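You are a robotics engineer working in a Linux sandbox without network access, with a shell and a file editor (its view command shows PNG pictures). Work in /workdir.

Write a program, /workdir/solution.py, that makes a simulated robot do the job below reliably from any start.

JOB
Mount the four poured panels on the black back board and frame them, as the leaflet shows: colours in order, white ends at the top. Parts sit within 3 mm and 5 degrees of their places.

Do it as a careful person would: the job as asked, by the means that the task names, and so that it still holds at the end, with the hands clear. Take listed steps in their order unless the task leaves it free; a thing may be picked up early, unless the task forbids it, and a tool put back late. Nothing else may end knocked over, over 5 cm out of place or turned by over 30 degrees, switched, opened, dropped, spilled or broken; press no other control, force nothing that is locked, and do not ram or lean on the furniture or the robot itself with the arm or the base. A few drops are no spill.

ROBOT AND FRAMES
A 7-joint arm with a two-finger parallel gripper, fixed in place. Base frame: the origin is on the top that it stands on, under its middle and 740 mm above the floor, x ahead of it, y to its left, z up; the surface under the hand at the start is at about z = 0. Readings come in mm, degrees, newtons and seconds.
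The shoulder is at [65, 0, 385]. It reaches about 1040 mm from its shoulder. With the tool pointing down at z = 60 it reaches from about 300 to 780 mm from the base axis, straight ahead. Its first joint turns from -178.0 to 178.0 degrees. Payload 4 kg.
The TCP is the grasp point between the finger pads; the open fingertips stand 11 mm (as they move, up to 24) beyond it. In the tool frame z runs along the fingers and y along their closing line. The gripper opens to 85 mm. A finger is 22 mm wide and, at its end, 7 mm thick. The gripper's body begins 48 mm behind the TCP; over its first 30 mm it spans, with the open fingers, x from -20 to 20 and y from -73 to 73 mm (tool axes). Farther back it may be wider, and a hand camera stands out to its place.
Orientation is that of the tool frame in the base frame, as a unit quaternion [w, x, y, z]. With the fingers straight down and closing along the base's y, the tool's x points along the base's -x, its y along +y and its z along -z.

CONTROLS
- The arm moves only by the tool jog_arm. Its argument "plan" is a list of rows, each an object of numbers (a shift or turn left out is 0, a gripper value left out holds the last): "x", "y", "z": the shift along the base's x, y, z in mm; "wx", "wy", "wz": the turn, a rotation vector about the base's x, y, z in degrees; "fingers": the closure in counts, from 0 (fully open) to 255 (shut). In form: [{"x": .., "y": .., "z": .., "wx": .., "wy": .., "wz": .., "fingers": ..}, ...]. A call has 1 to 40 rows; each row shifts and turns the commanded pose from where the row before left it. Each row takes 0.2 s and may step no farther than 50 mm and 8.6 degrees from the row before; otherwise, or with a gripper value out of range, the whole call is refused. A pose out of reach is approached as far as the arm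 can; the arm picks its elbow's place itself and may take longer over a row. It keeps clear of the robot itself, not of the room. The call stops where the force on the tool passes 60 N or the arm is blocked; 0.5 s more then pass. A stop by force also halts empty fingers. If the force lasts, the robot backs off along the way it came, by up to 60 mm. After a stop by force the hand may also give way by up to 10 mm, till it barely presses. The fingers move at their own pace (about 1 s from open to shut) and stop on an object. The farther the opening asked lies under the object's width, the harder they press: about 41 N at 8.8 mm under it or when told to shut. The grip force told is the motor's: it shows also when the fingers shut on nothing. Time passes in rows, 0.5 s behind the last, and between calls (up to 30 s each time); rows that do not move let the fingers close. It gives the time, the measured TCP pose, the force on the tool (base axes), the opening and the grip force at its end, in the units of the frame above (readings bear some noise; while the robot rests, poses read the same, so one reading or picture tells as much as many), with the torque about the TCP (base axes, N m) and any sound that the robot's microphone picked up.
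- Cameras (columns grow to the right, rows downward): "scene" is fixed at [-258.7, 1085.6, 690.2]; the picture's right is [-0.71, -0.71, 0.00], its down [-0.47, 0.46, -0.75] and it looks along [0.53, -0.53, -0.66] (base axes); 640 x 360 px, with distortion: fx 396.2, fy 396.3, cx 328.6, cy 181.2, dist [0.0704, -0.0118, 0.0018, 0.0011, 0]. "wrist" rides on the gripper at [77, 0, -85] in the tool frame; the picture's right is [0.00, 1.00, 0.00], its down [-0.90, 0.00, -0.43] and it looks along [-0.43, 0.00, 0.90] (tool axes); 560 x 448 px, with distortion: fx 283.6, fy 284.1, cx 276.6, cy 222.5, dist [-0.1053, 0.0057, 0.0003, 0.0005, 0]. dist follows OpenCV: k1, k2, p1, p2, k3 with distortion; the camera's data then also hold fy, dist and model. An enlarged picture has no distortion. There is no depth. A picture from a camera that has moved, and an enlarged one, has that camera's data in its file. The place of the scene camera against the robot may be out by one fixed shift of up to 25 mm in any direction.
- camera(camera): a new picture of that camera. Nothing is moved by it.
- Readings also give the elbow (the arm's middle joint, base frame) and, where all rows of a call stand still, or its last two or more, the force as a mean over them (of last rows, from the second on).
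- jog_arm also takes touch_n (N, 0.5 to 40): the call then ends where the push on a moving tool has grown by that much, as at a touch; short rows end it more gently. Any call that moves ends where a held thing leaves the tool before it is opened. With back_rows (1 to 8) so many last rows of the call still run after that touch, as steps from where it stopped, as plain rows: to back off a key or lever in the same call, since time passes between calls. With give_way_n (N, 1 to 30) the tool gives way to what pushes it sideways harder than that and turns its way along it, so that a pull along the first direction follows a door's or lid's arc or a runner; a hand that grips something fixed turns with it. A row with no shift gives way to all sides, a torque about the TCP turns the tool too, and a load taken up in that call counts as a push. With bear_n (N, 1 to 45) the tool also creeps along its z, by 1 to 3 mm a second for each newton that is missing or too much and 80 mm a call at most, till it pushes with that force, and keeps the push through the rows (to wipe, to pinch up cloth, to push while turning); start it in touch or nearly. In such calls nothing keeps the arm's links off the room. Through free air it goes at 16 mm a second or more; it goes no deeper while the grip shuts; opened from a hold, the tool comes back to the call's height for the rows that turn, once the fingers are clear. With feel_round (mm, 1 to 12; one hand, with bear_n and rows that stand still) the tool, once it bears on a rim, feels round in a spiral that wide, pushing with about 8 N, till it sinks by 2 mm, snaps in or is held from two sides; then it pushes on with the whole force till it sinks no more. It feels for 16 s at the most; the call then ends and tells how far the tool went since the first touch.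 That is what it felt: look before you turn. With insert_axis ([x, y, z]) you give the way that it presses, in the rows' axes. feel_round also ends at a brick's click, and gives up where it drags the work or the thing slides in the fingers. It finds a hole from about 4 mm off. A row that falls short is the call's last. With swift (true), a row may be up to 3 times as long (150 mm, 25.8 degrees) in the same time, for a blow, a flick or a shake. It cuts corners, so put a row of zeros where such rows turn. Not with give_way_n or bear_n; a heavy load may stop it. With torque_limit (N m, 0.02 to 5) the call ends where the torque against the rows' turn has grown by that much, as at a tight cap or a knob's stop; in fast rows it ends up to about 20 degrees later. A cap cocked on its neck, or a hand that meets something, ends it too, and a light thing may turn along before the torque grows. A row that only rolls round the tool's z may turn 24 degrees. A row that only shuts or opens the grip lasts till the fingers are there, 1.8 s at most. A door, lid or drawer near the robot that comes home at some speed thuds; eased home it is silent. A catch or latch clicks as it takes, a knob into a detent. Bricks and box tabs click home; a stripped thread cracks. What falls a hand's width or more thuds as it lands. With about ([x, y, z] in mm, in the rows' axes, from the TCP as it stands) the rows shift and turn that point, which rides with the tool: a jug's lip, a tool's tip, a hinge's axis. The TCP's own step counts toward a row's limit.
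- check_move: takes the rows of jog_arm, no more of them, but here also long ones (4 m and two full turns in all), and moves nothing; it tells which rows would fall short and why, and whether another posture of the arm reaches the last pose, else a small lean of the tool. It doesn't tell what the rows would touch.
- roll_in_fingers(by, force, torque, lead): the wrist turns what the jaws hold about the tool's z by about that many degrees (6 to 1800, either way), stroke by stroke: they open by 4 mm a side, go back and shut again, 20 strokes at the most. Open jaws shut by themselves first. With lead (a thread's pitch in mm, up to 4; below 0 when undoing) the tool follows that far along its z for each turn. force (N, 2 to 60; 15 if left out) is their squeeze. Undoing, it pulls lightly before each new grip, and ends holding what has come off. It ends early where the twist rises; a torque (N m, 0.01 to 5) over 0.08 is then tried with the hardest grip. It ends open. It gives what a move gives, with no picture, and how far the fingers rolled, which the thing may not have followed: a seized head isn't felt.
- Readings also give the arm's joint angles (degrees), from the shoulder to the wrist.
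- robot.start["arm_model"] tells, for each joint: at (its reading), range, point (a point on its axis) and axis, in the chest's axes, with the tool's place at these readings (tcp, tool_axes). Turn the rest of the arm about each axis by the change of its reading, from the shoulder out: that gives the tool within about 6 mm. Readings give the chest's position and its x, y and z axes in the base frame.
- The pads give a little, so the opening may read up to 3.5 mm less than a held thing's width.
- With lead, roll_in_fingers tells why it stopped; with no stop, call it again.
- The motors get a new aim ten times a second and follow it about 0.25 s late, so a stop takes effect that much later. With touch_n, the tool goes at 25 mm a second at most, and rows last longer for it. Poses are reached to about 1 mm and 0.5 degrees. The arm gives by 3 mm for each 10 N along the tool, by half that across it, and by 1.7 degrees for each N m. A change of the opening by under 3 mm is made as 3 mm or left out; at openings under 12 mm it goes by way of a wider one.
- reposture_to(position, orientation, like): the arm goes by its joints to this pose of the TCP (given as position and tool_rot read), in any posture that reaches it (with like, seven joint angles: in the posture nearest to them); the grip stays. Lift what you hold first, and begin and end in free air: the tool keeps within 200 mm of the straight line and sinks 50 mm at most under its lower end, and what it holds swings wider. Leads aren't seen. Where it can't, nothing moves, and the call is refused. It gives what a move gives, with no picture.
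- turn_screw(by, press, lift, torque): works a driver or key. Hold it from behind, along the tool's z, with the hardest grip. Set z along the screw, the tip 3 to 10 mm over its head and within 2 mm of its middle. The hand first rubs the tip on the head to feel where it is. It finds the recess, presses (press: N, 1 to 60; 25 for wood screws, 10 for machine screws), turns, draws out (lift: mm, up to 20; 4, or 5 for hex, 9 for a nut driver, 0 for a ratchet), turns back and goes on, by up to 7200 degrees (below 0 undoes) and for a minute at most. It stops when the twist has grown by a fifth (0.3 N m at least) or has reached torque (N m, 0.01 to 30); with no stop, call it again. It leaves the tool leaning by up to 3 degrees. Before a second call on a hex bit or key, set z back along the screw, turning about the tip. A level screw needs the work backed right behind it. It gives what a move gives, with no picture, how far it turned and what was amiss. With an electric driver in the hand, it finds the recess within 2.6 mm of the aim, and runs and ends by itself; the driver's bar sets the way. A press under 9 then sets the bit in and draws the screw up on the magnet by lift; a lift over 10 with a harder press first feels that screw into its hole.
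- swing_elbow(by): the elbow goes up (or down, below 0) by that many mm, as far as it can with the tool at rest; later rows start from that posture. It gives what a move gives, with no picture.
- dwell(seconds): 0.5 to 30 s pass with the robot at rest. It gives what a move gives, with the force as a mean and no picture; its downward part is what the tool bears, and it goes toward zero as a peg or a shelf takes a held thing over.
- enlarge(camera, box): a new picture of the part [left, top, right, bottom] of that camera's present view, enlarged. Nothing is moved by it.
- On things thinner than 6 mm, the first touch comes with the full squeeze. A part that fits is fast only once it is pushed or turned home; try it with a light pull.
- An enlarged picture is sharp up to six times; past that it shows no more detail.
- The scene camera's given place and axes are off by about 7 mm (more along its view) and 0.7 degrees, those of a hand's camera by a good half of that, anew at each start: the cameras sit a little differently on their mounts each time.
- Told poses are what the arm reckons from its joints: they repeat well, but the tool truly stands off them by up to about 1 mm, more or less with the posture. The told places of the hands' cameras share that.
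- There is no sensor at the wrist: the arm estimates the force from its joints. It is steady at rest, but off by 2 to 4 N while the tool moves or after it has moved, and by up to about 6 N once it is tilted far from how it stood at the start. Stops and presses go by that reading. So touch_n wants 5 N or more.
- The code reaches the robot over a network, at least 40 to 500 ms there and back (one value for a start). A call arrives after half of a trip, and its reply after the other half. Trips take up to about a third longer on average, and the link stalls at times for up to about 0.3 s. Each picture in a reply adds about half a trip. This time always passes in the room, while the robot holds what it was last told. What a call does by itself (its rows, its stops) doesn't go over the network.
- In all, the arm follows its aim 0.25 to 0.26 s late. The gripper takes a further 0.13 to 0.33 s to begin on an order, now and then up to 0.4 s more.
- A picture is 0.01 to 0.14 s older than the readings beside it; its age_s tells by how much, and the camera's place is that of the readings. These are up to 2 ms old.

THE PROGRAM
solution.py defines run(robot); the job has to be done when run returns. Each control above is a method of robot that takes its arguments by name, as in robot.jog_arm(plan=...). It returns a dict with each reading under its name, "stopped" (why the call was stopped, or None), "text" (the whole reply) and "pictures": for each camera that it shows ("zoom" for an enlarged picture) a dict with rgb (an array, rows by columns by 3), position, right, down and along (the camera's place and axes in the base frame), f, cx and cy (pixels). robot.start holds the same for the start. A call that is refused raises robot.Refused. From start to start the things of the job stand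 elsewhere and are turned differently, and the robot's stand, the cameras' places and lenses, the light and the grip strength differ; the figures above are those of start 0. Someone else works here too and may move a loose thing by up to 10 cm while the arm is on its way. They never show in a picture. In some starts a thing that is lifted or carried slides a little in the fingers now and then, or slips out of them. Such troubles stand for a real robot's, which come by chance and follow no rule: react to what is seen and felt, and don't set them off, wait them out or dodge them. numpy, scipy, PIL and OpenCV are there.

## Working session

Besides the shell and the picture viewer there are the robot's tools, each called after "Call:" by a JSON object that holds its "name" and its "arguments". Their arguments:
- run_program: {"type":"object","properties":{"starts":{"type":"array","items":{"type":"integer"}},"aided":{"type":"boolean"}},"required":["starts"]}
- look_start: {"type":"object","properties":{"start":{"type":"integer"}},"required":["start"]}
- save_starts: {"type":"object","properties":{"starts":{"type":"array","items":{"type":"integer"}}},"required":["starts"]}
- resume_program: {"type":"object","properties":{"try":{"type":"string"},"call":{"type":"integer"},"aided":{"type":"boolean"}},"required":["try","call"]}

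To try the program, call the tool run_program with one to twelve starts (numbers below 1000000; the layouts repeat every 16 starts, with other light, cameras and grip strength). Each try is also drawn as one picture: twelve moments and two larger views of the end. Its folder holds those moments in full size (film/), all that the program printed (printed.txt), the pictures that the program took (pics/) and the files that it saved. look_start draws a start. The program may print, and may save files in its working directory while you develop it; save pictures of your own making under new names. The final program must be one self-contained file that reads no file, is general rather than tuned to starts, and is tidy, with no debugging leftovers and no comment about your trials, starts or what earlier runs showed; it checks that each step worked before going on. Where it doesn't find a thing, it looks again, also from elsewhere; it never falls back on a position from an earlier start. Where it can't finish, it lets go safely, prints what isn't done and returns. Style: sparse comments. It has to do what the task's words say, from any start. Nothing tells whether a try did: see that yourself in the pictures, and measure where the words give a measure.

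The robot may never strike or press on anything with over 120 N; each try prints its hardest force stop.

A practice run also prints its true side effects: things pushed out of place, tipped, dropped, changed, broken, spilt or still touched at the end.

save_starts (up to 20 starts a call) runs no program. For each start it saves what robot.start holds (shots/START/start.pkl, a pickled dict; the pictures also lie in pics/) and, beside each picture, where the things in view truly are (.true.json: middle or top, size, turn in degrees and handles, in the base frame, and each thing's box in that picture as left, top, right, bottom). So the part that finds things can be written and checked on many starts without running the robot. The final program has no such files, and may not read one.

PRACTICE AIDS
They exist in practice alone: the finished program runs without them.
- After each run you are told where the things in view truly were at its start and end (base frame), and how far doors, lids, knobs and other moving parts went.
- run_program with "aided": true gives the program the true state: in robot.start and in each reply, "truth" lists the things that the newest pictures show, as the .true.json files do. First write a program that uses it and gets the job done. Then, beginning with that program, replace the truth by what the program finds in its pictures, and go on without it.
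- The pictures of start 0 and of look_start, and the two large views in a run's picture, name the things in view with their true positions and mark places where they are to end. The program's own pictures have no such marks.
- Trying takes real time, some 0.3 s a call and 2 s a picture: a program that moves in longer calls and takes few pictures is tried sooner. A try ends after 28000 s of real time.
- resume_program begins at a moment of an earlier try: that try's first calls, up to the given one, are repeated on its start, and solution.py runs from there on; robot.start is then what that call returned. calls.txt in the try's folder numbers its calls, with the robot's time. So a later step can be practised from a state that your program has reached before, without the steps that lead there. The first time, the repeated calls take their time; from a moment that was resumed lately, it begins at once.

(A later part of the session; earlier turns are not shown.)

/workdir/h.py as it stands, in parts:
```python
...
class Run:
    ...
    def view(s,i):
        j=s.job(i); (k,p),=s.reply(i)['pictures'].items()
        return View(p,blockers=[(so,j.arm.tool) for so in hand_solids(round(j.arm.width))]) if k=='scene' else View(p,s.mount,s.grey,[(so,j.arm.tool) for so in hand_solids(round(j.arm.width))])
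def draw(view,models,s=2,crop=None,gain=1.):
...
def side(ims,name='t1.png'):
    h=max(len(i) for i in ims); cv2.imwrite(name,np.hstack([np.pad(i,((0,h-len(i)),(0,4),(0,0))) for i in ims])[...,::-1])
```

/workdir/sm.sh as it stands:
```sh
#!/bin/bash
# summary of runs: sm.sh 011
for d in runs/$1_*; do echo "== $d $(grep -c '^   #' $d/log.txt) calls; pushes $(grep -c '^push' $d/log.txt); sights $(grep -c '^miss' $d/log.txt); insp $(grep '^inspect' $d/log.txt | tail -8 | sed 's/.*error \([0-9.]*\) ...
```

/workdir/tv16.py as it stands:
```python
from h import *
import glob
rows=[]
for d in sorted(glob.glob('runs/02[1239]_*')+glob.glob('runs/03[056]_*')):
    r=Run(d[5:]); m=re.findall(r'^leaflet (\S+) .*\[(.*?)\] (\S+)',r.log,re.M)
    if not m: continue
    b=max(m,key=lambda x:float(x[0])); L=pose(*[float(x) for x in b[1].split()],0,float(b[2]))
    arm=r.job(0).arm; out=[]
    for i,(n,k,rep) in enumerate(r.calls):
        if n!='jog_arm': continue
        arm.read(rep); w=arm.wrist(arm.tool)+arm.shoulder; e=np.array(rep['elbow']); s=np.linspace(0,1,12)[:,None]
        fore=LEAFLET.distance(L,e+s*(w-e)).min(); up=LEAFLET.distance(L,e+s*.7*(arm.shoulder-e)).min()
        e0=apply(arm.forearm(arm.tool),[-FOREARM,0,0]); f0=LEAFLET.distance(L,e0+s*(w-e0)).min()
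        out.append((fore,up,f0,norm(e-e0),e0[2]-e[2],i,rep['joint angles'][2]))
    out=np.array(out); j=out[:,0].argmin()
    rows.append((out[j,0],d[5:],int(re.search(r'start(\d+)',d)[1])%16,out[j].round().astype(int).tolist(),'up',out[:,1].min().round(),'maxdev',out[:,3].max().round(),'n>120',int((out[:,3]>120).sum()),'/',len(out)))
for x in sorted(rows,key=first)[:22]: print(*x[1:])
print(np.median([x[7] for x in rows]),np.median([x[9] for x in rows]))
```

```bash
cd /workdir; ./sm.sh 039 | grep -v 'push [69]'; grep -c ' swi ' runs/039*/log.txt | tr '\n' ' '; sed -i "s#glob.glob('runs/02\[1239\]_\*')+glob.glob('runs/03\[056\]_\*')#glob.glob('runs/%s_*'%sys.argv[1])#" tv16.py; python3 tv16.py 039; grep '^=====\|^grasp\|TROUBLE\|^find\|^refind' runs/039_start155/log.txt | cut -c1-120
```

```text
== runs/039_start145 338 calls; pushes 11; sights 25; insp 1.3 0.4 0.5 1.1 1.2 1.7 1.9 1.7 
   long:    #224 swi 0 {'by': 300} t 331.90 [679.4, 502.6, 123.3] F [-1.3, -1.0, 0.5] w 84.60 0.00 J [21, 75, -17, 40, -25, 49, 81] Ez 489 
   long:    #235 swi 0 {'by': 300} t 345.30 [558.5, 463.8, 75.8] F [0.2, -1.9, -0.2] w 16.00 22.00 J [26, 64, -1, 79, -68, 35, 119] Ez 567 
== runs/039_start148 311 calls; pushes 9; sights 17; insp 1.4 0.5 0.7 0.4 2.3 2.2 1.6 1.3 
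   pink: TROUBLE stopped in row 5: the held thing left the tool; the commanded pose is now the measured one
   gold: TROUBLE stopped in row 12: the held thing left the tool; the commanded pose is now the measured one
== runs/039_start149 310 calls; pushes 8; sights 19; insp 1.9 0.4 0.5 0.5 1.5 1.9 3.1 2.1 
   pink:    #116 swi 0 {'by': 300} t 189.70 [458.3, 524.4, 71.8] F [-1.9, -2.3, -1.2] w 42.40 40.00 J [78, 67, 17, 73, 37, 40, -110] Ez 542
== runs/039_start152 316 calls; pushes 8; sights 29; insp 1.4 1.0 1.0 0.9 2.5 2.2 1.9 2.2 
   long:    #195 swi 0 {'by': 300} t 257.90 [676.1, 484.9, 122.5] F [-0.7, 2.0, 3.8] w 85.30 0.10 J [22, 73, -7, 45, -38, 50, 88] Ez 509  {
   long:    #206 swi 0 {'by': 300} t 269.70 [553.7, 445.5, 74.1] F [-0.8, 1.8, 3.1] w 16.10 35.90 J [17, 65, -15, 82, -54, 27, 115] Ez 562 
== runs/039_start154 312 calls; pushes 10; sights 26; insp 1.5 1.0 0.9 1.2 2.1 1.9 1.6 1.7 
   pink:    #94 swi 0 {'by': 300} t 139.70 [454.5, 611.0, 71.6] F [-1.5, -0.3, 1.2] w 41.90 38.60 J [72, 68, 11, 61, 24, 37, -78] Ez 538  {
== runs/039_start155 439 calls; pushes 25; sights 56; insp 1.4 0.4 0.9 0.6 1.3 1.6 1.7 0.8 
   purple: TROUBLE stopped in row 11: the held thing left the tool; the commanded pose is now the measured one
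runs/039_start145/log.txt:2 runs/039_start148/log.txt:0 runs/039_start149/log.txt:1 runs/039_start152/log.txt:2 runs/039_start154/log.txt:1 runs/039_start155/log.txt:1 039_start148 4 [86, 146, 106, 96, 26, 93, 35] up 142.0 maxdev 158.0 n>120 21 / 177
039_start154 10 [96, 159, 96, 45, 5, 99, 16] up 134.0 maxdev 186.0 n>120 29 / 177
039_start152 8 [96, 173, 101, 75, 12, 210, -18] up 142.0 maxdev 176.0 n>120 22 / 176
039_start145 1 [109, 132, 131, 44, 8, 229, -19] up 132.0 maxdev 174.0 n>120 16 / 191
039_start155 11 [112, 159, 134, 129, 38, 237, 38] up 129.0 maxdev 171.0 n>120 9 / 255
039_start149 5 [116, 156, 149, 135, 43, 115, 40] up 127.0 maxdev 209.0 n>120 22 / 177
175.0 21.5
===== teal
find teal grade 0.87 [362.54 639.45  16.52] yaw 174.6 slope 0.0
grasp mount (180.00, 0.00, 5.00, 0.00, 0.00, 3.00) opening 56.50 cost 9 slack 4 roll -72 margin 4
===== purple
find purple grade 0.87 [586.15 512.72  16.97] yaw -92.4 slope 0.0
grasp mount (180.00, 0.00, 10.00, 0.00, 0.00, 3.00) opening 56.50 cost 12 slack 8 roll 47 margin 8
TROUBLE stopped in row 11: the held thing left the tool; the commanded pose is now the measured one
find purple grade 0.04 [423.61 247.28  17.15] yaw -177.2 slope 0.0
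find purple grade 0.87 [481.5  349.54  19.78] yaw -157.8 slope 0.0
grasp mount (180.00, -24.00, 0.00, 0.00, 0.00, 3.00) opening 56.50 cost 10 slack 177 roll -18 margin 164
TROUBLE the part does not go onto its pegs
find purple grade 0.82 [358.8  575.69  16.34] yaw 179.6 slope 0.0
grasp mount (180.00, 0.00, 0.00, 0.00, 0.00, 3.00) opening 56.50 cost 3 slack 53 roll -63 margin 53
===== pink
find pink grade 0.87 [531.35 685.68  17.18] yaw 1.8 slope 0.0
grasp bring nearer (0.00, 0.00, 40.00, 0.00, 10.00, 2.50) opening 65.50 cost 43 slack 1 roll -56 margin 1
find pink grade 0.89 [412.41 575.69  16.54] yaw -0.2 slope 0.0
grasp mount (180.00, 0.00, 0.00, 0.00, 0.00, 3.00) opening 56.50 cost 6 slack 27 roll 121 margin 27
===== gold
find gold grade 0.87 [377.2  495.51  16.42] yaw -8.2 slope 0.1
grasp mount (180.00, 0.00, 0.00, 0.00, 0.00, 3.00) opening 56.50 cost 6 slack 114 roll 114 margin 83
===== long
find long grade 0.81 [449.21 -75.46  20.08] yaw -1.7 slope 0.0
grasp mount (0.00, 35.00, 0.00, 0.00, 0.00, 3.00) opening 30.80 cost 2 slack 158 roll 9 margin 158
===== long
find long grade 0.80 [485.55  30.59  20.49] yaw 8.9 slope 0.0
grasp mount (0.00, 35.00, 0.00, 0.00, 0.00, 3.00) opening 30.80 cost 6 slack 188 roll 4 margin 186
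===== short
find short grade 0.79 [451.04 -21.75  20.27] yaw 178.4 slope 0.0
grasp mount (180.00, 0.00, 0.00, 0.00, 0.00, 3.00) opening 30.80 cost 1 slack 118 roll 2 margin 118
===== short
find short grade 0.78 [454.21  86.74  20.59] yaw -1.7 slope 0.0
grasp mount (0.00, 0.00, 0.00, 0.00, 0.00, 3.00) opening 30.80 cost 2 slack 130 roll -14 margin 130
```

```bash
cd /workdir; awk '/^find purple grade 0.87 \[481/{p=1} /does not go onto/{p=0} p' runs/039_start155/log.txt | grep '^hold\|^hover\|^at grasp\|^miss\|^push\|^fit_b\|touch_n\|camera' | sed 's/ F \[/ F[/' | cut -c1-105 | head -40
```

```text
   #85 camera scene
   #88 camera wrist
hover [-0.82 -1.05  1.91 -0.    0.05  0.76] share 0.85
   #90 camera wrist
hover [-0.71 -1.66  1.    0.01  0.03  1.57] share 0.76
   #91 jog 7 {'touch_n': 8} t 142.90 [459.5, 340.9, 38.7] F[0.7, -0.1, 2.8] w 56.70 0.10 J [42, 57, 3, 90
at grasp [-0.37  0.67 -0.41 -0.02  0.2   0.05]
   #92 camera wrist
hover [-1.09 -0.09  1.24  0.01  0.04 -0.19] share 0.75
   #95 camera wrist
hold 0.71 steady 0.71 sunk 0.70  [ 0.05  1.13  0.31 -0.01 -0.01 -1.38]
   #97 camera wrist
hold 0.65 steady 0.53 sunk 0.52 kept 0.47 SLID [-50.56  -1.62   6.6    0.01   2.87   0.91]
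fit_board [-0.35 -0.19  0.57  0.    0.01  0.03] share 0.90
   #99 jog 6 {'touch_n': 8} t 152.90 [372.7, 262.2, 49.5] F[1.5, -0.3, 2.4] w 42.00 41.80 J [41, 49, 3, 1
   #100 camera wrist
hold 0.86 steady 0.78 sunk 0.78 kept 0.78  [-0.  0.  0.  0. -0. -0.]
fit_board [-0.25 -0.09  0.59 -0.02  0.   -0.02] share 0.88
miss [ 0.35 -0.53  0.79  0.34 -0.32  0.8 ]
   #102 camera wrist
hold 0.83 steady 0.75 sunk 0.74 kept 0.75  [ 0.  0.  0.  0. -0. -0.]
fit_board [ 0.16 -0.11  0.67 -0.03 -0.    0.01] share 0.88
miss [ 0.24 -0.51 -0.23  0.23 -0.33 -0.22]
   #104 camera wrist
hold 0.87 steady 0.79 sunk 0.64 kept 0.79  [ 0.  0.  0. -0.  0.  0.]
fit_board [ 0.15  0.13  0.4  -0.03  0.02 -0.  ] share 0.88
miss [-0.59  0.93  0.52 -0.57  0.43  0.24]
   #106 camera wrist
hold 0.84 steady 0.78 sunk 0.78 kept 0.76  [-0.  0.  0. -0.  0.  0.]
fit_board [ 0.05 -0.25  0.64 -0.02  0.   -0.01] share 0.89
miss [ 0.31 -0.18 -0.86  0.3   0.08 -0.61]
   #107 jog 15 {'touch_n': 6} t 158.80 [372.8, 262.2, 43.9] F[1.3, 0.0, 2.0] w 42.00 41.30 J [41, 50, 4, 
push 6 height 10.6
   #108 jog 11 {'touch_n': 9} t 160.20 [372.9, 262.1, 43.7] F[1.1, 0.5, 1.4] w 42.00 41.80 J [41, 50, 4, 
push 9 height 10.9
   #110 camera wrist
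hold 0.86 steady 0.79 sunk 0.70 kept 0.78  [ 0.  0. -0. -0. -0.  0.]
fit_board [-0.18  0.28  0.74 -0.02  0.01 -0.01] share 0.88
miss [0.38 0.26 1.14 0.36 0.48 1.16]
   #112 camera wrist
```

```bash
cd /workdir; cat > t.py <<'E'
from h import *
r=Run('039_start155')
side([draw(r.view(i),[],1.2,(60,0,500,420),1.2) for i in (95,97,104)])
E
python3 t.py; awk '/does not go onto/{p=1} /^===== pink/{p=0} p' runs/039_start155/log.txt | grep '^hold\|^spot\|^find\|touch_n\|^push' | cut -c1-110 | head -12
```

```text
hold 0.83 steady 0.77 sunk 0.76 kept 0.75  [ 0. -0.  0. -0.  0.  0.]
spot cost 16 [410.95 575.47  17.  ] 179.93 bend 54 roll -63 wrist [350.9  574.73 340.57]
hold 0.70 steady 0.69 sunk 0.39 kept 0.62  [ 0.  0.  0.  0.  0. -0.]
   #183 jog 7 {'touch_n': 8} t 230.40 [336.2, 575.2, 44.2] F [1.8, -0.8, 1.9] w 42.00 41.60 J [67, 68, 11, 58,
   #184 jog 14 {'touch_n': 6} t 232.80 [336.7, 575.8, 35.1] F [2.0, 0.6, 2.6] w 42.00 42.00 J [67, 69, 11, 57,
find purple grade 0.82 [358.8  575.69  16.34] yaw 179.6 slope 0.0
   #197 jog 6 {'touch_n': 8} t 249.80 [359.2, 576.0, 35.0] F [1.4, 0.1, 2.7] w 56.70 0.10 J [67, 69, 11, 56, -
hold 0.79 steady 0.79 sunk 0.77  [ 0.18 -0.12 -0.28  0.01  0.02 -0.03]
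hold 0.90 steady 0.82 sunk 0.82 kept 0.82  [ 0. -0.  0.  0. -0. -0.]
   #205 jog 5 {'touch_n': 8} t 260.00 [446.9, 266.0, 52.6] F [1.8, 0.5, 1.3] w 42.00 41.60 J [37, 51, 5, 102, 
hold 0.90 steady 0.84 sunk 0.82 kept 0.82  [ 0.  0. -0. -0.  0.  0.]
hold 0.89 steady 0.83 sunk 0.81 kept 0.81  [ 0.  0.  0. -0. -0. -0.]
```

View /workdir/t1.png

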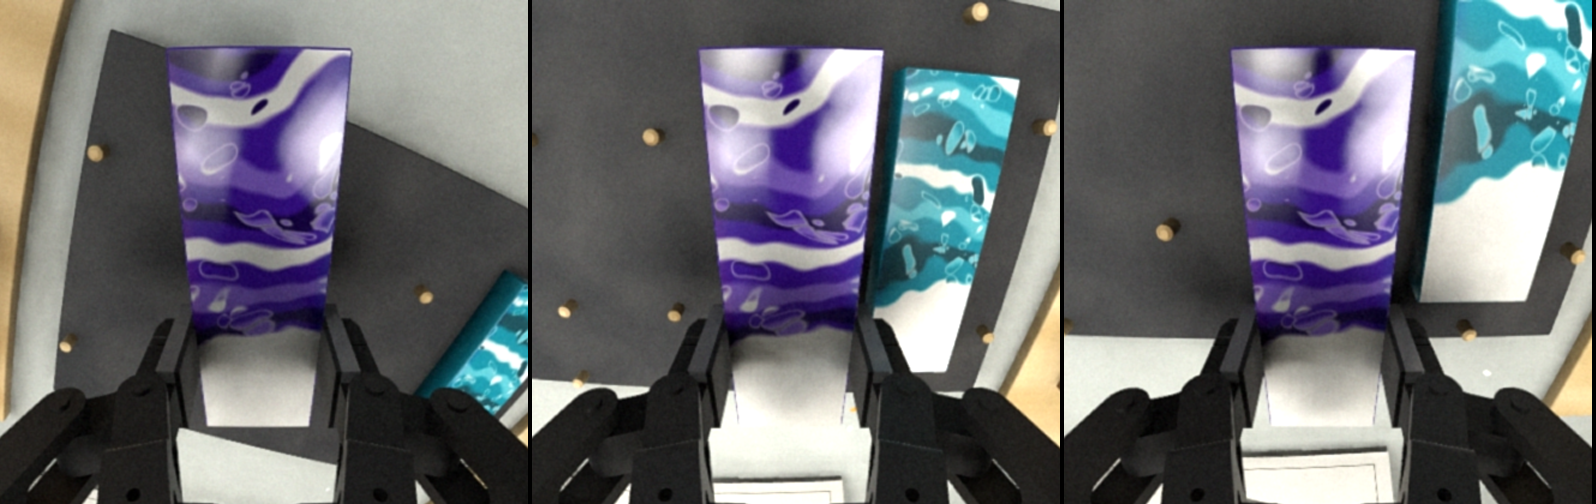

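```bash
cd /workdir && ls && wc -l v.py r.py && grep -n "^def \|^class \|    def " r.py
```

```text
__pycache__
ba.py
ba4.pkl
build.sh
cal.pkl
chk.py
dev.py
dev_drop.py
dev_tip.py
dr.py
e1.py
e2.py
e3.py
e4.py
e5.py
e6.py
h.py
lay.py
lib0.py
m_scene.png
m_wrist.png
mkres.py
o1.txt
o2.txt
o_205.txt
o_281.txt
o_301.txt
o_64.txt
o_65.txt
o_69.txt
parts.pkl
pics
r.py
r_v1.py
r_v11.py
r_v2.py
r_v3a.py
r_v4.py
r_v5.py
r_v6.py
r_v7.py
r_v8.py
r_v9.py
replay.py
runs
shots
sm.sh
solution.py
st.py
start0
t.py
t1.png
t2.png
t2.py
tab.py
tab2.py
truthL.pkl
ts0.py
ts1.py
ts1_0.pkl
ts1_1.pkl
ts2.py
ts3.py
tv1.py
tv10.py
tv11.py
tv12.py
tv13.py
tv14.py
tv15.py
tv16.py
tv17.py
tv2.py
tv3.py
tv4.py
tv5.py
tv6.py
tv7.py
tv8.py
tv9.py
v.py
v_v1.py
v_v11.py
v_v2.py
v_v3a.py
v_v4.py
v_v5.py
v_v6.py
v_v7.py
v_v8.py
v_v9.py
  691 v.py
 1015 r.py
 1706 total
10:class Trouble(Exception):
14:def tool_pose(position, turn, lean=(0., 0.)):
18:def turn_of(T):
23:def difference(A, B):
28:class Arm:
29:    def __init__(self, robot):
36:    def read(self, reply):
43:    def wrist(self, T):
46:    def bearing(self, point):
49:    def slack(self, T):
54:    def drawn_in(self, T, limit):
60:    def roll(self, T):
63:    def forearm(self, T):
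70:    def bend(self, T):
75:    def splay(self, T):
80:    def path(self, goal, step, bulge=np.zeros(3), window=(0., 1.)):
97:    def jog(self, rows, **options):
109:    def follow(self, poses, step, **options):
117:    def glide(self, goal, step=25., **options):
120:    def lift(self, by, step=20.):
123:    def sway(self):
127:    def raise_elbow(self):
131:    def is_twisted(self):
134:    def straighten(self):
142:    def open_to(self, width):
159:def corners(kind, T):
163:def bottom(kind, T):
167:def overlap(a, b):
171:def seated(kind, T, place):
177:def way_out(tool):
182:def pad_axis(grip):
187:def squared(grip, width):
196:def locate_board(view, centre, radius, cell=4., rise=.01):
205:def board_grey(view, board):
211:class Job:
212:    def __init__(self, robot):
226:    def view(self, camera='wrist', box=None):
236:    def look_at(self, point, distance, roll=0., aside=0.):
255:    def on_board(self):
258:    def in_hand(self):
261:    def bodies(self):
264:    def supports(self):
267:    def astray(self, point):
273:    def is_open_table(self, point):
277:    def off_leaflet(self, points):
280:    def gap(self, T, balls):
283:    def room(self, T, load=None):
291:    def margin(self, T, load=None):
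294:    def clearance(self, points):
301:    def travel(self, goal):
330:    def elbow_range(self, poses):
332:        def count():
341:    def carrying_height(self):
344:    def rise(self, height):
351:    def get_bearings(self):
374:    def read_scenes(self, scenes):
393:    def watch_leaflet(self, scene):
400:    def calibrate(self, scenes):
427:    def same_way_up(self, T):
430:    def fit_board(self, view, guesses=()):
444:    def find_board_again(self):
459:    def missing(self, kind):
462:    def take_stock(self, view, centre, wanted=None):
482:    def survey(self, point, wanted=None):
497:    def survey_trays(self):
501:    def hiding_places(self):
510:    def nearest(self, kind, point):
514:    def forget(self, part):
517:    def examine(self, part):
554:    def find(self, kind):
571:    def grasps(self, part, purpose):
599:    def plan_grasp(self, part, slot):
635:    def plan_push(self, part, limit):
664:    def push(self, start, stroke):
673:    def pick(self, part, earlier, grasp):
675:        def look_again(T):
711:    def check_hold(self, view):
713:        def attempt(guess, leeway, spreads=FINE):
742:    def free_spot(self, load, options, hand_is_free):
744:        def total(option):
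759:    def carry_over(self, T):
763:    def set_down(self):
765:        def hand_is_free(tool):
785:    def tipping_spot(self, load, now):
787:        def hand_is_free(tool):
813:    def turn_over(self):
823:    def lower(self):
832:    def let_go(self, opening, retreat=None):
841:    def free_hand(self):
859:    def sight(self):
866:    def line_up(self, slot, dx, dy):
876:    def height_over(self, slot):
879:    def mount_part(self, slot):
880:        def over(out, up):
908:    def inspect(self, slots):
933:    def is_mounted(self, slot):
936:    def fetch(self, slot):
964:    def keep_trying(self, step, tries):
984:    def fill(self, slot):
991:    def work(self):
1004:def run(robot):
```

```bash
cd /workdir && cat v.py | sed -n 1,420p
```

```text
"""Mount four poured panels on a pegged back board and frame them with four mitred rails.

Lengths are in mm and angles in degrees. Poses are 4 x 4 matrices in the base frame.
"""
import itertools
from collections import namedtuple
from contextlib import suppress
from functools import lru_cache

import cv2
import numpy as np
from scipy.optimize import least_squares
from scipy.spatial import ConvexHull
from scipy.spatial.transform import Rotation


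# ---------------------------------------------------------------- geometry

def pose(x=0., y=0., z=0., yaw=0., pitch=0., roll=0.):
    T = np.eye(4)
    T[:3, :3] = Rotation.from_euler('ZYX', [yaw, pitch, roll], degrees=True).as_matrix()
    T[:3, 3] = x, y, z
    return T


def twist(v):
    T = np.eye(4)
    T[:3, :3] = Rotation.from_rotvec(v[3:], degrees=True).as_matrix()
    T[:3, 3] = v[:3]
    return T


def untwist(T):
    return np.r_[T[:3, 3], Rotation.from_matrix(T[:3, :3]).as_rotvec(degrees=True)]


def inv(T):
    return np.linalg.inv(T)


def apply(T, points):
    return np.asarray(points, float) @ T[:3, :3].T + T[:3, 3]


def shifted(T, d):
    T = T.copy()
    T[:3, 3] += d
    return T


def heading(T):
    return np.degrees(np.arctan2(T[1, 0], T[0, 0]))


def slope(T):
    return np.degrees(np.arccos(np.clip(T[2, 2], -1, 1)))


def level(T):
    return pose(*T[:2, 3], 0, heading(T))


def wrap(angle):
    return (angle + 180) % 360 - 180


def norm(v):
    return np.linalg.norm(v, axis=-1)


def ramp(x, low, high):
    return np.clip((x - low) / (high - low), 0, 1)


def first(pair):
    return pair[0]


def grid(*axes):
    return np.array(list(itertools.product(*axes)), float)


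class Solid:
    """A convex body, with its edges cut into short segments."""

    def __init__(self, corners, step=11.):
        self.corners = np.asarray(corners, float)
        planes = ConvexHull(self.corners).equations
        self.planes = planes[np.unique(planes.round(5) + 0., axis=0, return_index=True)[1]]
        on = abs(self.corners @ self.planes[:, :3].T + self.planes[:, 3]) < 1e-3
        mid, half, faces = [], [], []
        for i, j in itertools.combinations(range(len(on)), 2):
            shared = np.nonzero(on[i] & on[j])[0]
            if len(shared) == 2:
                a, d = self.corners[i], self.corners[j] - self.corners[i]
                count = max(2, round(norm(d) / step))
                margin = min(1.5 / norm(d), .2)
                cuts = np.linspace(margin, 1 - margin, count + 1)
                for t0, t1 in zip(cuts, cuts[1:]):
                    mid.append(a + d * (t0 + t1) / 2)
                    half.append(d * (t1 - t0) / 2)
                    faces.append(shared)
        self.mid, self.half, self.faces = np.array(mid), np.array(half), np.array(faces)
        self.skin = np.vstack([self.corners, self.mid])

    def distance(self, T, points):
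        """Lower bound of the points' distance from the body; below zero inside it."""
        return (apply(inv(T), points) @ self.planes[:, :3].T + self.planes[:, 3]).max(-1)

    def hides(self, T, eye, points, margin=1.):
        back = inv(T)
        eye = apply(back, eye)
        gap = eye @ self.planes[:, :3].T + self.planes[:, 3] - margin
        rate = (apply(back, points) - eye) @ self.planes[:, :3].T
        t = -gap / np.where(abs(rate) < 1e-9, 1e-9, rate)
        enter = np.where(rate < 0, t, 0).max(-1)
        return enter < np.where(rate < 0, 1, t).min(-1).clip(max=1)

    def edges(self, T, eye, outline_only=False):
        """Middles, half lengths and weights of the edge segments that face the eye."""
        ray = apply(inv(T), eye) - self.mid
        facing = np.einsum('nfk,nk->nf', self.planes[self.faces, :3], ray / norm(ray)[:, None])
        outline = (facing.max(1) > 0) & (facing.min(1) <= 0)
        crease = (facing.min(1) > 0) & (not outline_only)
        keep = outline | crease
        weight = np.where(abs(facing).min(1) < .07, .3, 1.) * np.where(facing.max(1) < .12, .3, 1.)
        return self.mid[keep], self.half[keep], weight[keep]


def block(x, y, z):
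    return Solid(grid([-x / 2, x / 2], [-y / 2, y / 2], [-z / 2, z / 2]))


def mitred(length):
    """A rail; its long, outer face is at +y."""
    return Solid([[sx * (length / 2 - cut), y, z] for sx in (-1, 1)
                  for cut, y in ((0, 7.9), (15.8, -7.9)) for z in (-11, 11)])


# ---------------------------------------------------------------- the kit, as the leaflet shows it

BOARD_THICK, PEG_TOP, PEG_RADIUS, TRAY_TOP = 11., 20., 3., 9.
BOARD = Solid(grid([-135, 135], [-95, 95], [0, BOARD_THICK]))
TRAY = Solid(grid([-160, 160], [-120, 120], [0, TRAY_TOP]), step=25.)
PEG = Solid(grid([-PEG_RADIUS, PEG_RADIUS], [-PEG_RADIUS, PEG_RADIUS], [BOARD_THICK, PEG_TOP]))
PEGS = np.vstack([grid([-x, x], [-y, y], [0]) for x, y in ((28, 40), (84, 40), (90, 87), (127, 50))])
PANEL = block(129.5, 41.5, 16)  # its white end is at +x
COLOURS = ('teal', 'purple', 'pink', 'gold')
SOLIDS = {**dict.fromkeys(COLOURS, PANEL), 'long': mitred(267.8), 'short': mitred(187.8)}
HOLE_X = {**dict.fromkeys(COLOURS, 40.), 'long': 90., 'short': 50.}
# The leaflet leans back from its front edge and faces +x.
LEAFLET = Solid([[x, y, z] for x, z in ((0, 0), (-134, 265), (-136, 265), (-193, 0)) for y in (-210, 210)], step=30.)


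def size(kind):
    return np.ptp(SOLIDS[kind].corners, axis=0)


# ---------------------------------------------------------------- the hand

CAMERA = np.array([77., 0., -85.])
CAMERA_BODY = Solid(grid([55, 95], [-48, 48], [-110, -75]))
# Balls (x, y, z, radius) around the hand, its camera and the wrist.
HAND_BALLS = np.array([[0, 30, 0, 26], [0, -30, 0, 26], [0, 42, -58, 34], [0, -42, -58, 34], [0, 0, -115, 50],
                       [77, 22, -100, 33], [77, -22, -100, 33], [0, 0, -185, 72], [0, 0, -250, 55], [0, 0, -310, 62]])


def finger_reach(width):
    """How far the fingertips stand beyond the TCP at this opening."""
    return np.sqrt(57 ** 2 - (width / 2 - 5.5) ** 2) - 32.4


@lru_cache(maxsize=None)
def hand_solids(width):
    tip, w = finger_reach(width), width / 2
    sections = ([(11, w, tip), (11, w + 7.5, tip), (11, w, tip - 17), (11, w + 7.5, tip - 17)],
                [(11, w, tip - 17), (11, w + 13, tip - 17), (11, w, tip - 38), (14, w + 22, tip - 38)],
                [(19, w + 1, tip - 41), (14, w + 32, tip - 47), (19, 7, -78), (14, 68, -68), (14, 68, -90)])
    solids = [Solid([[sx * x, side * y, z] for x, y, z in section for sx in (-1, 1)], step=6.)
              for section in sections for side in (-1, 1)]
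    return solids + [Solid(grid([-20, 20], [-25, 25], [-50, -70])), Solid(grid([-36, 36], [-42, 42], [-70, -150]))]


@lru_cache(maxsize=None)
def hand_skin(width):
    return np.vstack([solid.skin for solid in (*hand_solids(width), CAMERA_BODY)])


# ---------------------------------------------------------------- pictures

class View:
    """A picture and its camera. `mount` corrects the told camera pose, `grey` the colour cast."""

    def __init__(self, picture, mount=np.eye(4), grey=(0., 0.), blockers=()):
        axes = np.array([picture['right'], picture['down'], picture['along']], float).T
        self.told = np.eye(4)
        self.told[:3, :3] = Rotation.from_matrix(axes).as_matrix()
        self.told[:3, 3] = picture['position']
        self.set_mount(mount)
        self.focal = np.array([picture['f'], picture.get('fy', picture['f'])], float)
        self.centre = np.array([picture['cx'], picture['cy']], float)
        self.dist = np.asarray(picture.get('dist', np.zeros(5)), float)
        self.rgb = cv2.GaussianBlur(np.asarray(picture['rgb'], np.float32), (0, 0), .6)
        self.extent = np.array(self.rgb.shape[1::-1])
        self.grey, self.blockers = grey, list(blockers)

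    def set_mount(self, mount):
        self.pose = self.told @ mount
        self.eye = self.pose[:3, 3]

    def project(self, points):
        c = (points - self.eye) @ self.pose[:3, :3]
        depth = np.maximum(c[..., 2], 1.)
        x, y = c[..., 0] / depth, c[..., 1] / depth
        k1, k2, p1, p2, k3 = self.dist
        r2 = np.minimum(x * x + y * y, 2.5)
        gain = 1 + r2 * (k1 + r2 * (k2 + r2 * k3))
        return np.stack([x * gain + 2 * p1 * x * y + p2 * (r2 + 2 * x * x),
                         y * gain + 2 * p2 * x * y + p1 * (r2 + 2 * y * y)], -1) * self.focal + self.centre

    def sees(self, points, bodies=(), border=3):
        u = self.project(points)
        seen = ((u > border) & (u < self.extent - 1 - border)).all(-1)
        for solid, T in [*self.blockers, *bodies]:
            if seen.any():
                seen[seen] = ~solid.hides(T, self.eye, points[seen])
        return seen

    def pixels(self, u):
        flat = u.reshape(len(u), -1, 2).astype(np.float32)
        rgb = cv2.remap(self.rgb, flat, None, cv2.INTER_LINEAR, borderMode=cv2.BORDER_REPLICATE)
        return rgb.reshape(*u.shape[:-1], 3)

    def tones(self, points):
        """Log brightness, log red over green and log green over blue at these points."""
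        r, g, b = np.moveaxis(np.log(self.pixels(self.project(points)) + 8), -1, 0)
        return g, r - g - self.grey[0], g - b - self.grey[1]

    def box(self, points, margin=8):
        u = self.project(points)
        low = np.clip(u.min(0) - margin, 0, self.extent - 40)
        high = np.clip(u.max(0) + margin, low + 40, self.extent)
        return [int(v) for v in (*low, *high)]


def likeness(kind, a, b):
    """How much the two colour ratios look like this material, from 0 to 1."""
    if kind == 'teal':
        return ramp(-a, .08, .2) * ramp(-a - abs(b), 0, .05)
    if kind == 'purple':
        return ramp(-b, .06, .18) * ramp(-.9 * b - a, 0, .04) * ramp(a, -.1, -.04)
    if kind == 'pink':
        return ramp(a, .06, .18) * ramp(a + .9 * b, 0, .04) * ramp(-b - .15 * a, -.04, .01)
    if kind == 'gold':
        return ramp(b - np.maximum(2 * a, .32), 0, .15) * ramp(a, 0, .06)
    if kind == 'white':
        return ramp(np.hypot(a, .6 * (b - .04)), .11, .06)
    if kind == 'tray':
        return ramp(a, .05, .09) * ramp(a, .24, .19) * ramp(b, .11, .17) * ramp(b, .5, .4)
    oak = ramp(a, .17, .24) * ramp(2.3 * a - b, 0, .1)
    glaring = ramp(a, .11, .17) * ramp(1.55 * a - b, 0, .05)
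    return np.maximum(oak, glaring) * ramp(b - .6 * a, 0, .06)


# ---------------------------------------------------------------- rough search on a level plane

def scan(view, centre, radius, z, layers, score, angles, cell=2.5, count=3, ignored=()):
    """Best (score, pose) of a pattern of boxes, slid and turned over the plane at height z."""
    n = int(radius / cell)
    steps = np.arange(-n, n + 1) * cell
    xs, ys = np.meshgrid(steps, steps)
    points = np.dstack([xs + centre[0], ys + centre[1], np.full_like(xs, z)])
    few = points[::3, ::3]
    seen = cv2.resize(view.sees(few, ignored).astype(np.float32), xs.shape) > .5
    maps = np.dstack([m * seen for m in layers(*view.tones(points))] + [seen]).astype(np.float32)
    pad = int(190 / cell)
    found = []
    for angle in angles:
        turn = cv2.getRotationMatrix2D((n, n), float(angle), 1.)
        turn[:, 2] += pad
        sums = cv2.integral(cv2.warpAffine(maps, turn, (2 * (n + pad) + 1,) * 2), sdepth=cv2.CV_32F)

        def mean(layer, x0, x1, y0, y1):
            i0, i1, j0, j1 = (pad + int(np.floor(v / cell + 1)) for v in (x0, x1, y0, y1))
            part = lambda j, i: sums[j:j + 2 * n + 1, i:i + 2 * n + 1, layer]
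            return (part(j1, i1) - part(j0, i1) - part(j1, i0) + part(j0, i0)) / ((i1 - i0) * (j1 - j0))

        values = score(mean).astype(np.float32)
        for _ in range(count):
            _, best, _, at = cv2.minMaxLoc(values)
            found.append((best, pose(*centre[:2], z, angle) @ pose(steps[at[0]], steps[at[1]])))
            cv2.circle(values, at, int(25 / cell), -9., -1)
    found.sort(key=first, reverse=True)
    distinct = []
    for value, T in found:
        if len(distinct) < count and all(norm(T[:2, 3] - U[:2, 3]) > 28 for _, U in distinct):
            distinct.append((value, T))
    return distinct


def rim(mean, layer, x, y, depth):
    return [mean(layer, x, x + depth, -y, y), mean(layer, -x - depth, -x, -y, y),
            mean(layer, -x, x, y, y + depth), mean(layer, -x, x, -y - depth, -y)]


def spot_board(view, centre, radius, cell=4.):
    def score(mean):
        inside = np.max([mean(0, x, x + 120, y, y + 80) for x in (-120, 0) for y in (-80, 0)], 0)
        around = np.sort([(light + 1e-3) / (seen + 1e-3) for light, seen in
                          zip(rim(mean, 0, 142, 102, 14), rim(mean, -1, 142, 102, 14))], 0)
        whole = mean(-1, -125, 125, -85, 85) > .97
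        return whole * (around[:3].mean(0) - inside - 2 * mean(1, -120, 120, -80, 80))

    layers = lambda light, a, b: [light - 3, ramp(np.hypot(a, b), .2, .4)]
    found = scan(view, centre, radius, BOARD_THICK, layers, score, range(0, 180, 4), cell, count=6)
    return [shifted(T, (0, 0, -BOARD_THICK)) for value, T in found if value > .2]


def spot_trays(view, centre, radius, cell=5.):
    """Guesses at wooden trays, as (score, pose); the nearer to the centre, the better."""
    def score(mean):
        return mean(0, -155, 155, -115, 115) - np.mean(rim(mean, 0, 165, 125, 20), 0)

    layers = lambda light, a, b: [np.maximum(likeness('tray', a, b), likeness('long', a, b))]
    found = scan(view, centre, radius, TRAY_TOP, layers, score, range(0, 180, 3), cell, count=12)
    return [(value - max(0, norm(T[:2, 3] - centre[:2]) - 320) / 400, level(T)) for value, T in found]


def spot_leaflet(view, board, known=None):
    """Score and pose of the likeliest white sheet near the board, and the best score close to the known pose."""
    def sheet(across, up):
        return np.array([[-135 * u / 297, a, 265 * u / 297] for a in across for u in up])

    wide, high = np.linspace(-190, 190, 9), np.linspace(20, 277, 7)
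    inner = np.vstack([sheet(wide, [5, 292]), sheet([-205, 205], high)])
    outer = np.vstack([sheet(wide, [-7, 304]), sheet([-217, 217], high)])
    drawing = sheet(np.linspace(85, 175, 8), np.linspace(35, 65, 3))

    def best(candidates):
        turn = np.exp(1j * np.radians(candidates[:, 2:]))

        def tones(points):
            flat = candidates[:, :1] + 1j * candidates[:, 1:2] + turn * (points[:, 0] + 1j * points[:, 1])
            return view.tones(np.dstack([flat.real, flat.imag, 0 * flat.real + points[:, 2]]))

        light, a, b = tones(inner)
        value = np.clip(light - tones(outer)[0], -.2, .25).mean(1) - .3 * ramp(np.hypot(a, b), .15, .3).mean(1)
        value += .1 * ramp(np.hypot(*tones(drawing)[1:]), .15, .4).mean(1)
        return value.max(), candidates[value.argmax()]

    steps = np.arange(-500, 501, 10)
    places = grid(steps, steps)
    found = []
    for yaw in range(0, 360, 4):
        behind, aside = (places @ pose(yaw=yaw + 180)[:2, :2]).T
        near = places[(behind > 60) & (behind < 420) & (abs(aside) < 320)] + board[:2, 3]
        facing = (view.eye[:2] - near.mean(0)) @ pose(yaw=yaw)[:2, 0] > 0
        if facing and (known is None or abs(wrap(yaw - heading(known))) < 45):
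            found.append(best(np.c_[near, np.full(len(near), yaw)]))
    fine = grid(range(-12, 13, 3), range(-12, 13, 3), range(-4, 5))
    value, (x, y, yaw) = max((best(at + fine) for _, at in sorted(found, key=first)[-6:]), key=first)
    return value, pose(x, y, 0, yaw), 0. if known is None else best(np.r_[known[:2, 3], heading(known)] + fine)[0]


def spot_parts(view, kind, centre, radius, count, ignored=(), z=19., cell=2.5):
    """Level guesses at parts of this kind, as (score, pose)."""
    half = size(kind)[0] / 2

    def panel(mean):
        paint = mean(0, -65, 20, -20, 20)
        beside = mean(0, -65, 20, 27, 37) + mean(0, -65, 20, -37, -27) + mean(0, -80, -70, -20, 20)
        return (paint - .4 * beside) * (.7 + .3 * mean(1, 35, 62, -17, 17))

    def rail(mean):
        thirds = np.linspace(14 - half, half - 14, 4)
        inside = np.array([mean(0, x0, x1, -7, 7) for x0, x1 in zip(thirds, thirds[1:])])
        beside = mean(0, -half, half, 13, 22) + mean(0, -half, half, -22, -13)
        beyond = mean(0, half + 2, half + 24, -6, 6) + mean(0, -half - 24, -half - 2, -6, 6)
        return .7 * inside.mean(0) + .3 * inside.min(0) - .3 * beside - .35 * beyond

    layers = lambda light, a, b: [likeness(kind, a, b), likeness('white', a, b)]
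    if kind in COLOURS:
        found = scan(view, centre, radius, z, layers, panel, range(0, 360, 6), cell, count)
    else:
        found = scan(view, centre, radius, z, layers, rail, np.arange(0, 180, 2.5), cell, count, ignored)
    return [f for f in found if f[0] > (.1 if kind in COLOURS else .3)]


# ---------------------------------------------------------------- fitting models to edges

OPPONENT = np.array([[1 / 3, 1 / 3, 1 / 3], [1.6, -1.6, 0], [0, 1., -1.]], np.float32)
FINE = (2., 1., .5, .3, .2)  # how far an edge may lie off the model, round by round


def edge_peaks(view, mid, half, reach, peaks=4):
    """The strongest edges across each segment: their offsets in mm and their strengths."""
    along = view.project(mid[:, None] + half[:, None] * np.linspace(-1, 1, 9)[:, None])
    at = along[:, 4]
    tangent = along[:, -1] - along[:, 0]
    normal = tangent[:, ::-1] * [1, -1] / (norm(tangent)[:, None] + 1e-9)
    gradient = np.einsum('nkj,nj->nk', view.project(mid[:, None] + .1 * np.eye(3)) - at[:, None], normal) / .1
    scale = norm(gradient) + 1e-9
    n = int(np.clip(reach * np.median(scale), 2, 40)) + 3
    across = np.arange(-n, n + 1)[:, None] * normal[:, None, None]
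    profile = view.pixels(along[:, :, None] + across).mean(1) @ OPPONENT.T
    change = norm(profile[:, 2:] - profile[:, :-2])
    level = profile[..., 0].mean(1, keepdims=True) + 25
    before, here, after = change[:, :-2], change[:, 1:-1], change[:, 2:]
    strength = np.where((here > before) & (here >= after), here / level, 0)
    offset = np.arange(2 - n, n - 1) + .5 * (after - before) / np.maximum(2 * here - before - after, 1e-6)
    best = np.argsort(-strength, axis=1)[:, :peaks]
    strength = np.take_along_axis(strength, best, 1)
    offset = np.where(strength > 0, np.take_along_axis(offset, best, 1), 0)
    return dict(offset=offset / scale[:, None], strength=strength ** 2 / (strength ** 2 + .07 ** 2),
                direction=gradient / scale[:, None], scale=scale, at=at, normal=normal)


def measure(model, T, views, reach):
    """Edge evidence of all views for a model, which lists its segments for a view and a pose."""
    rows = []
```

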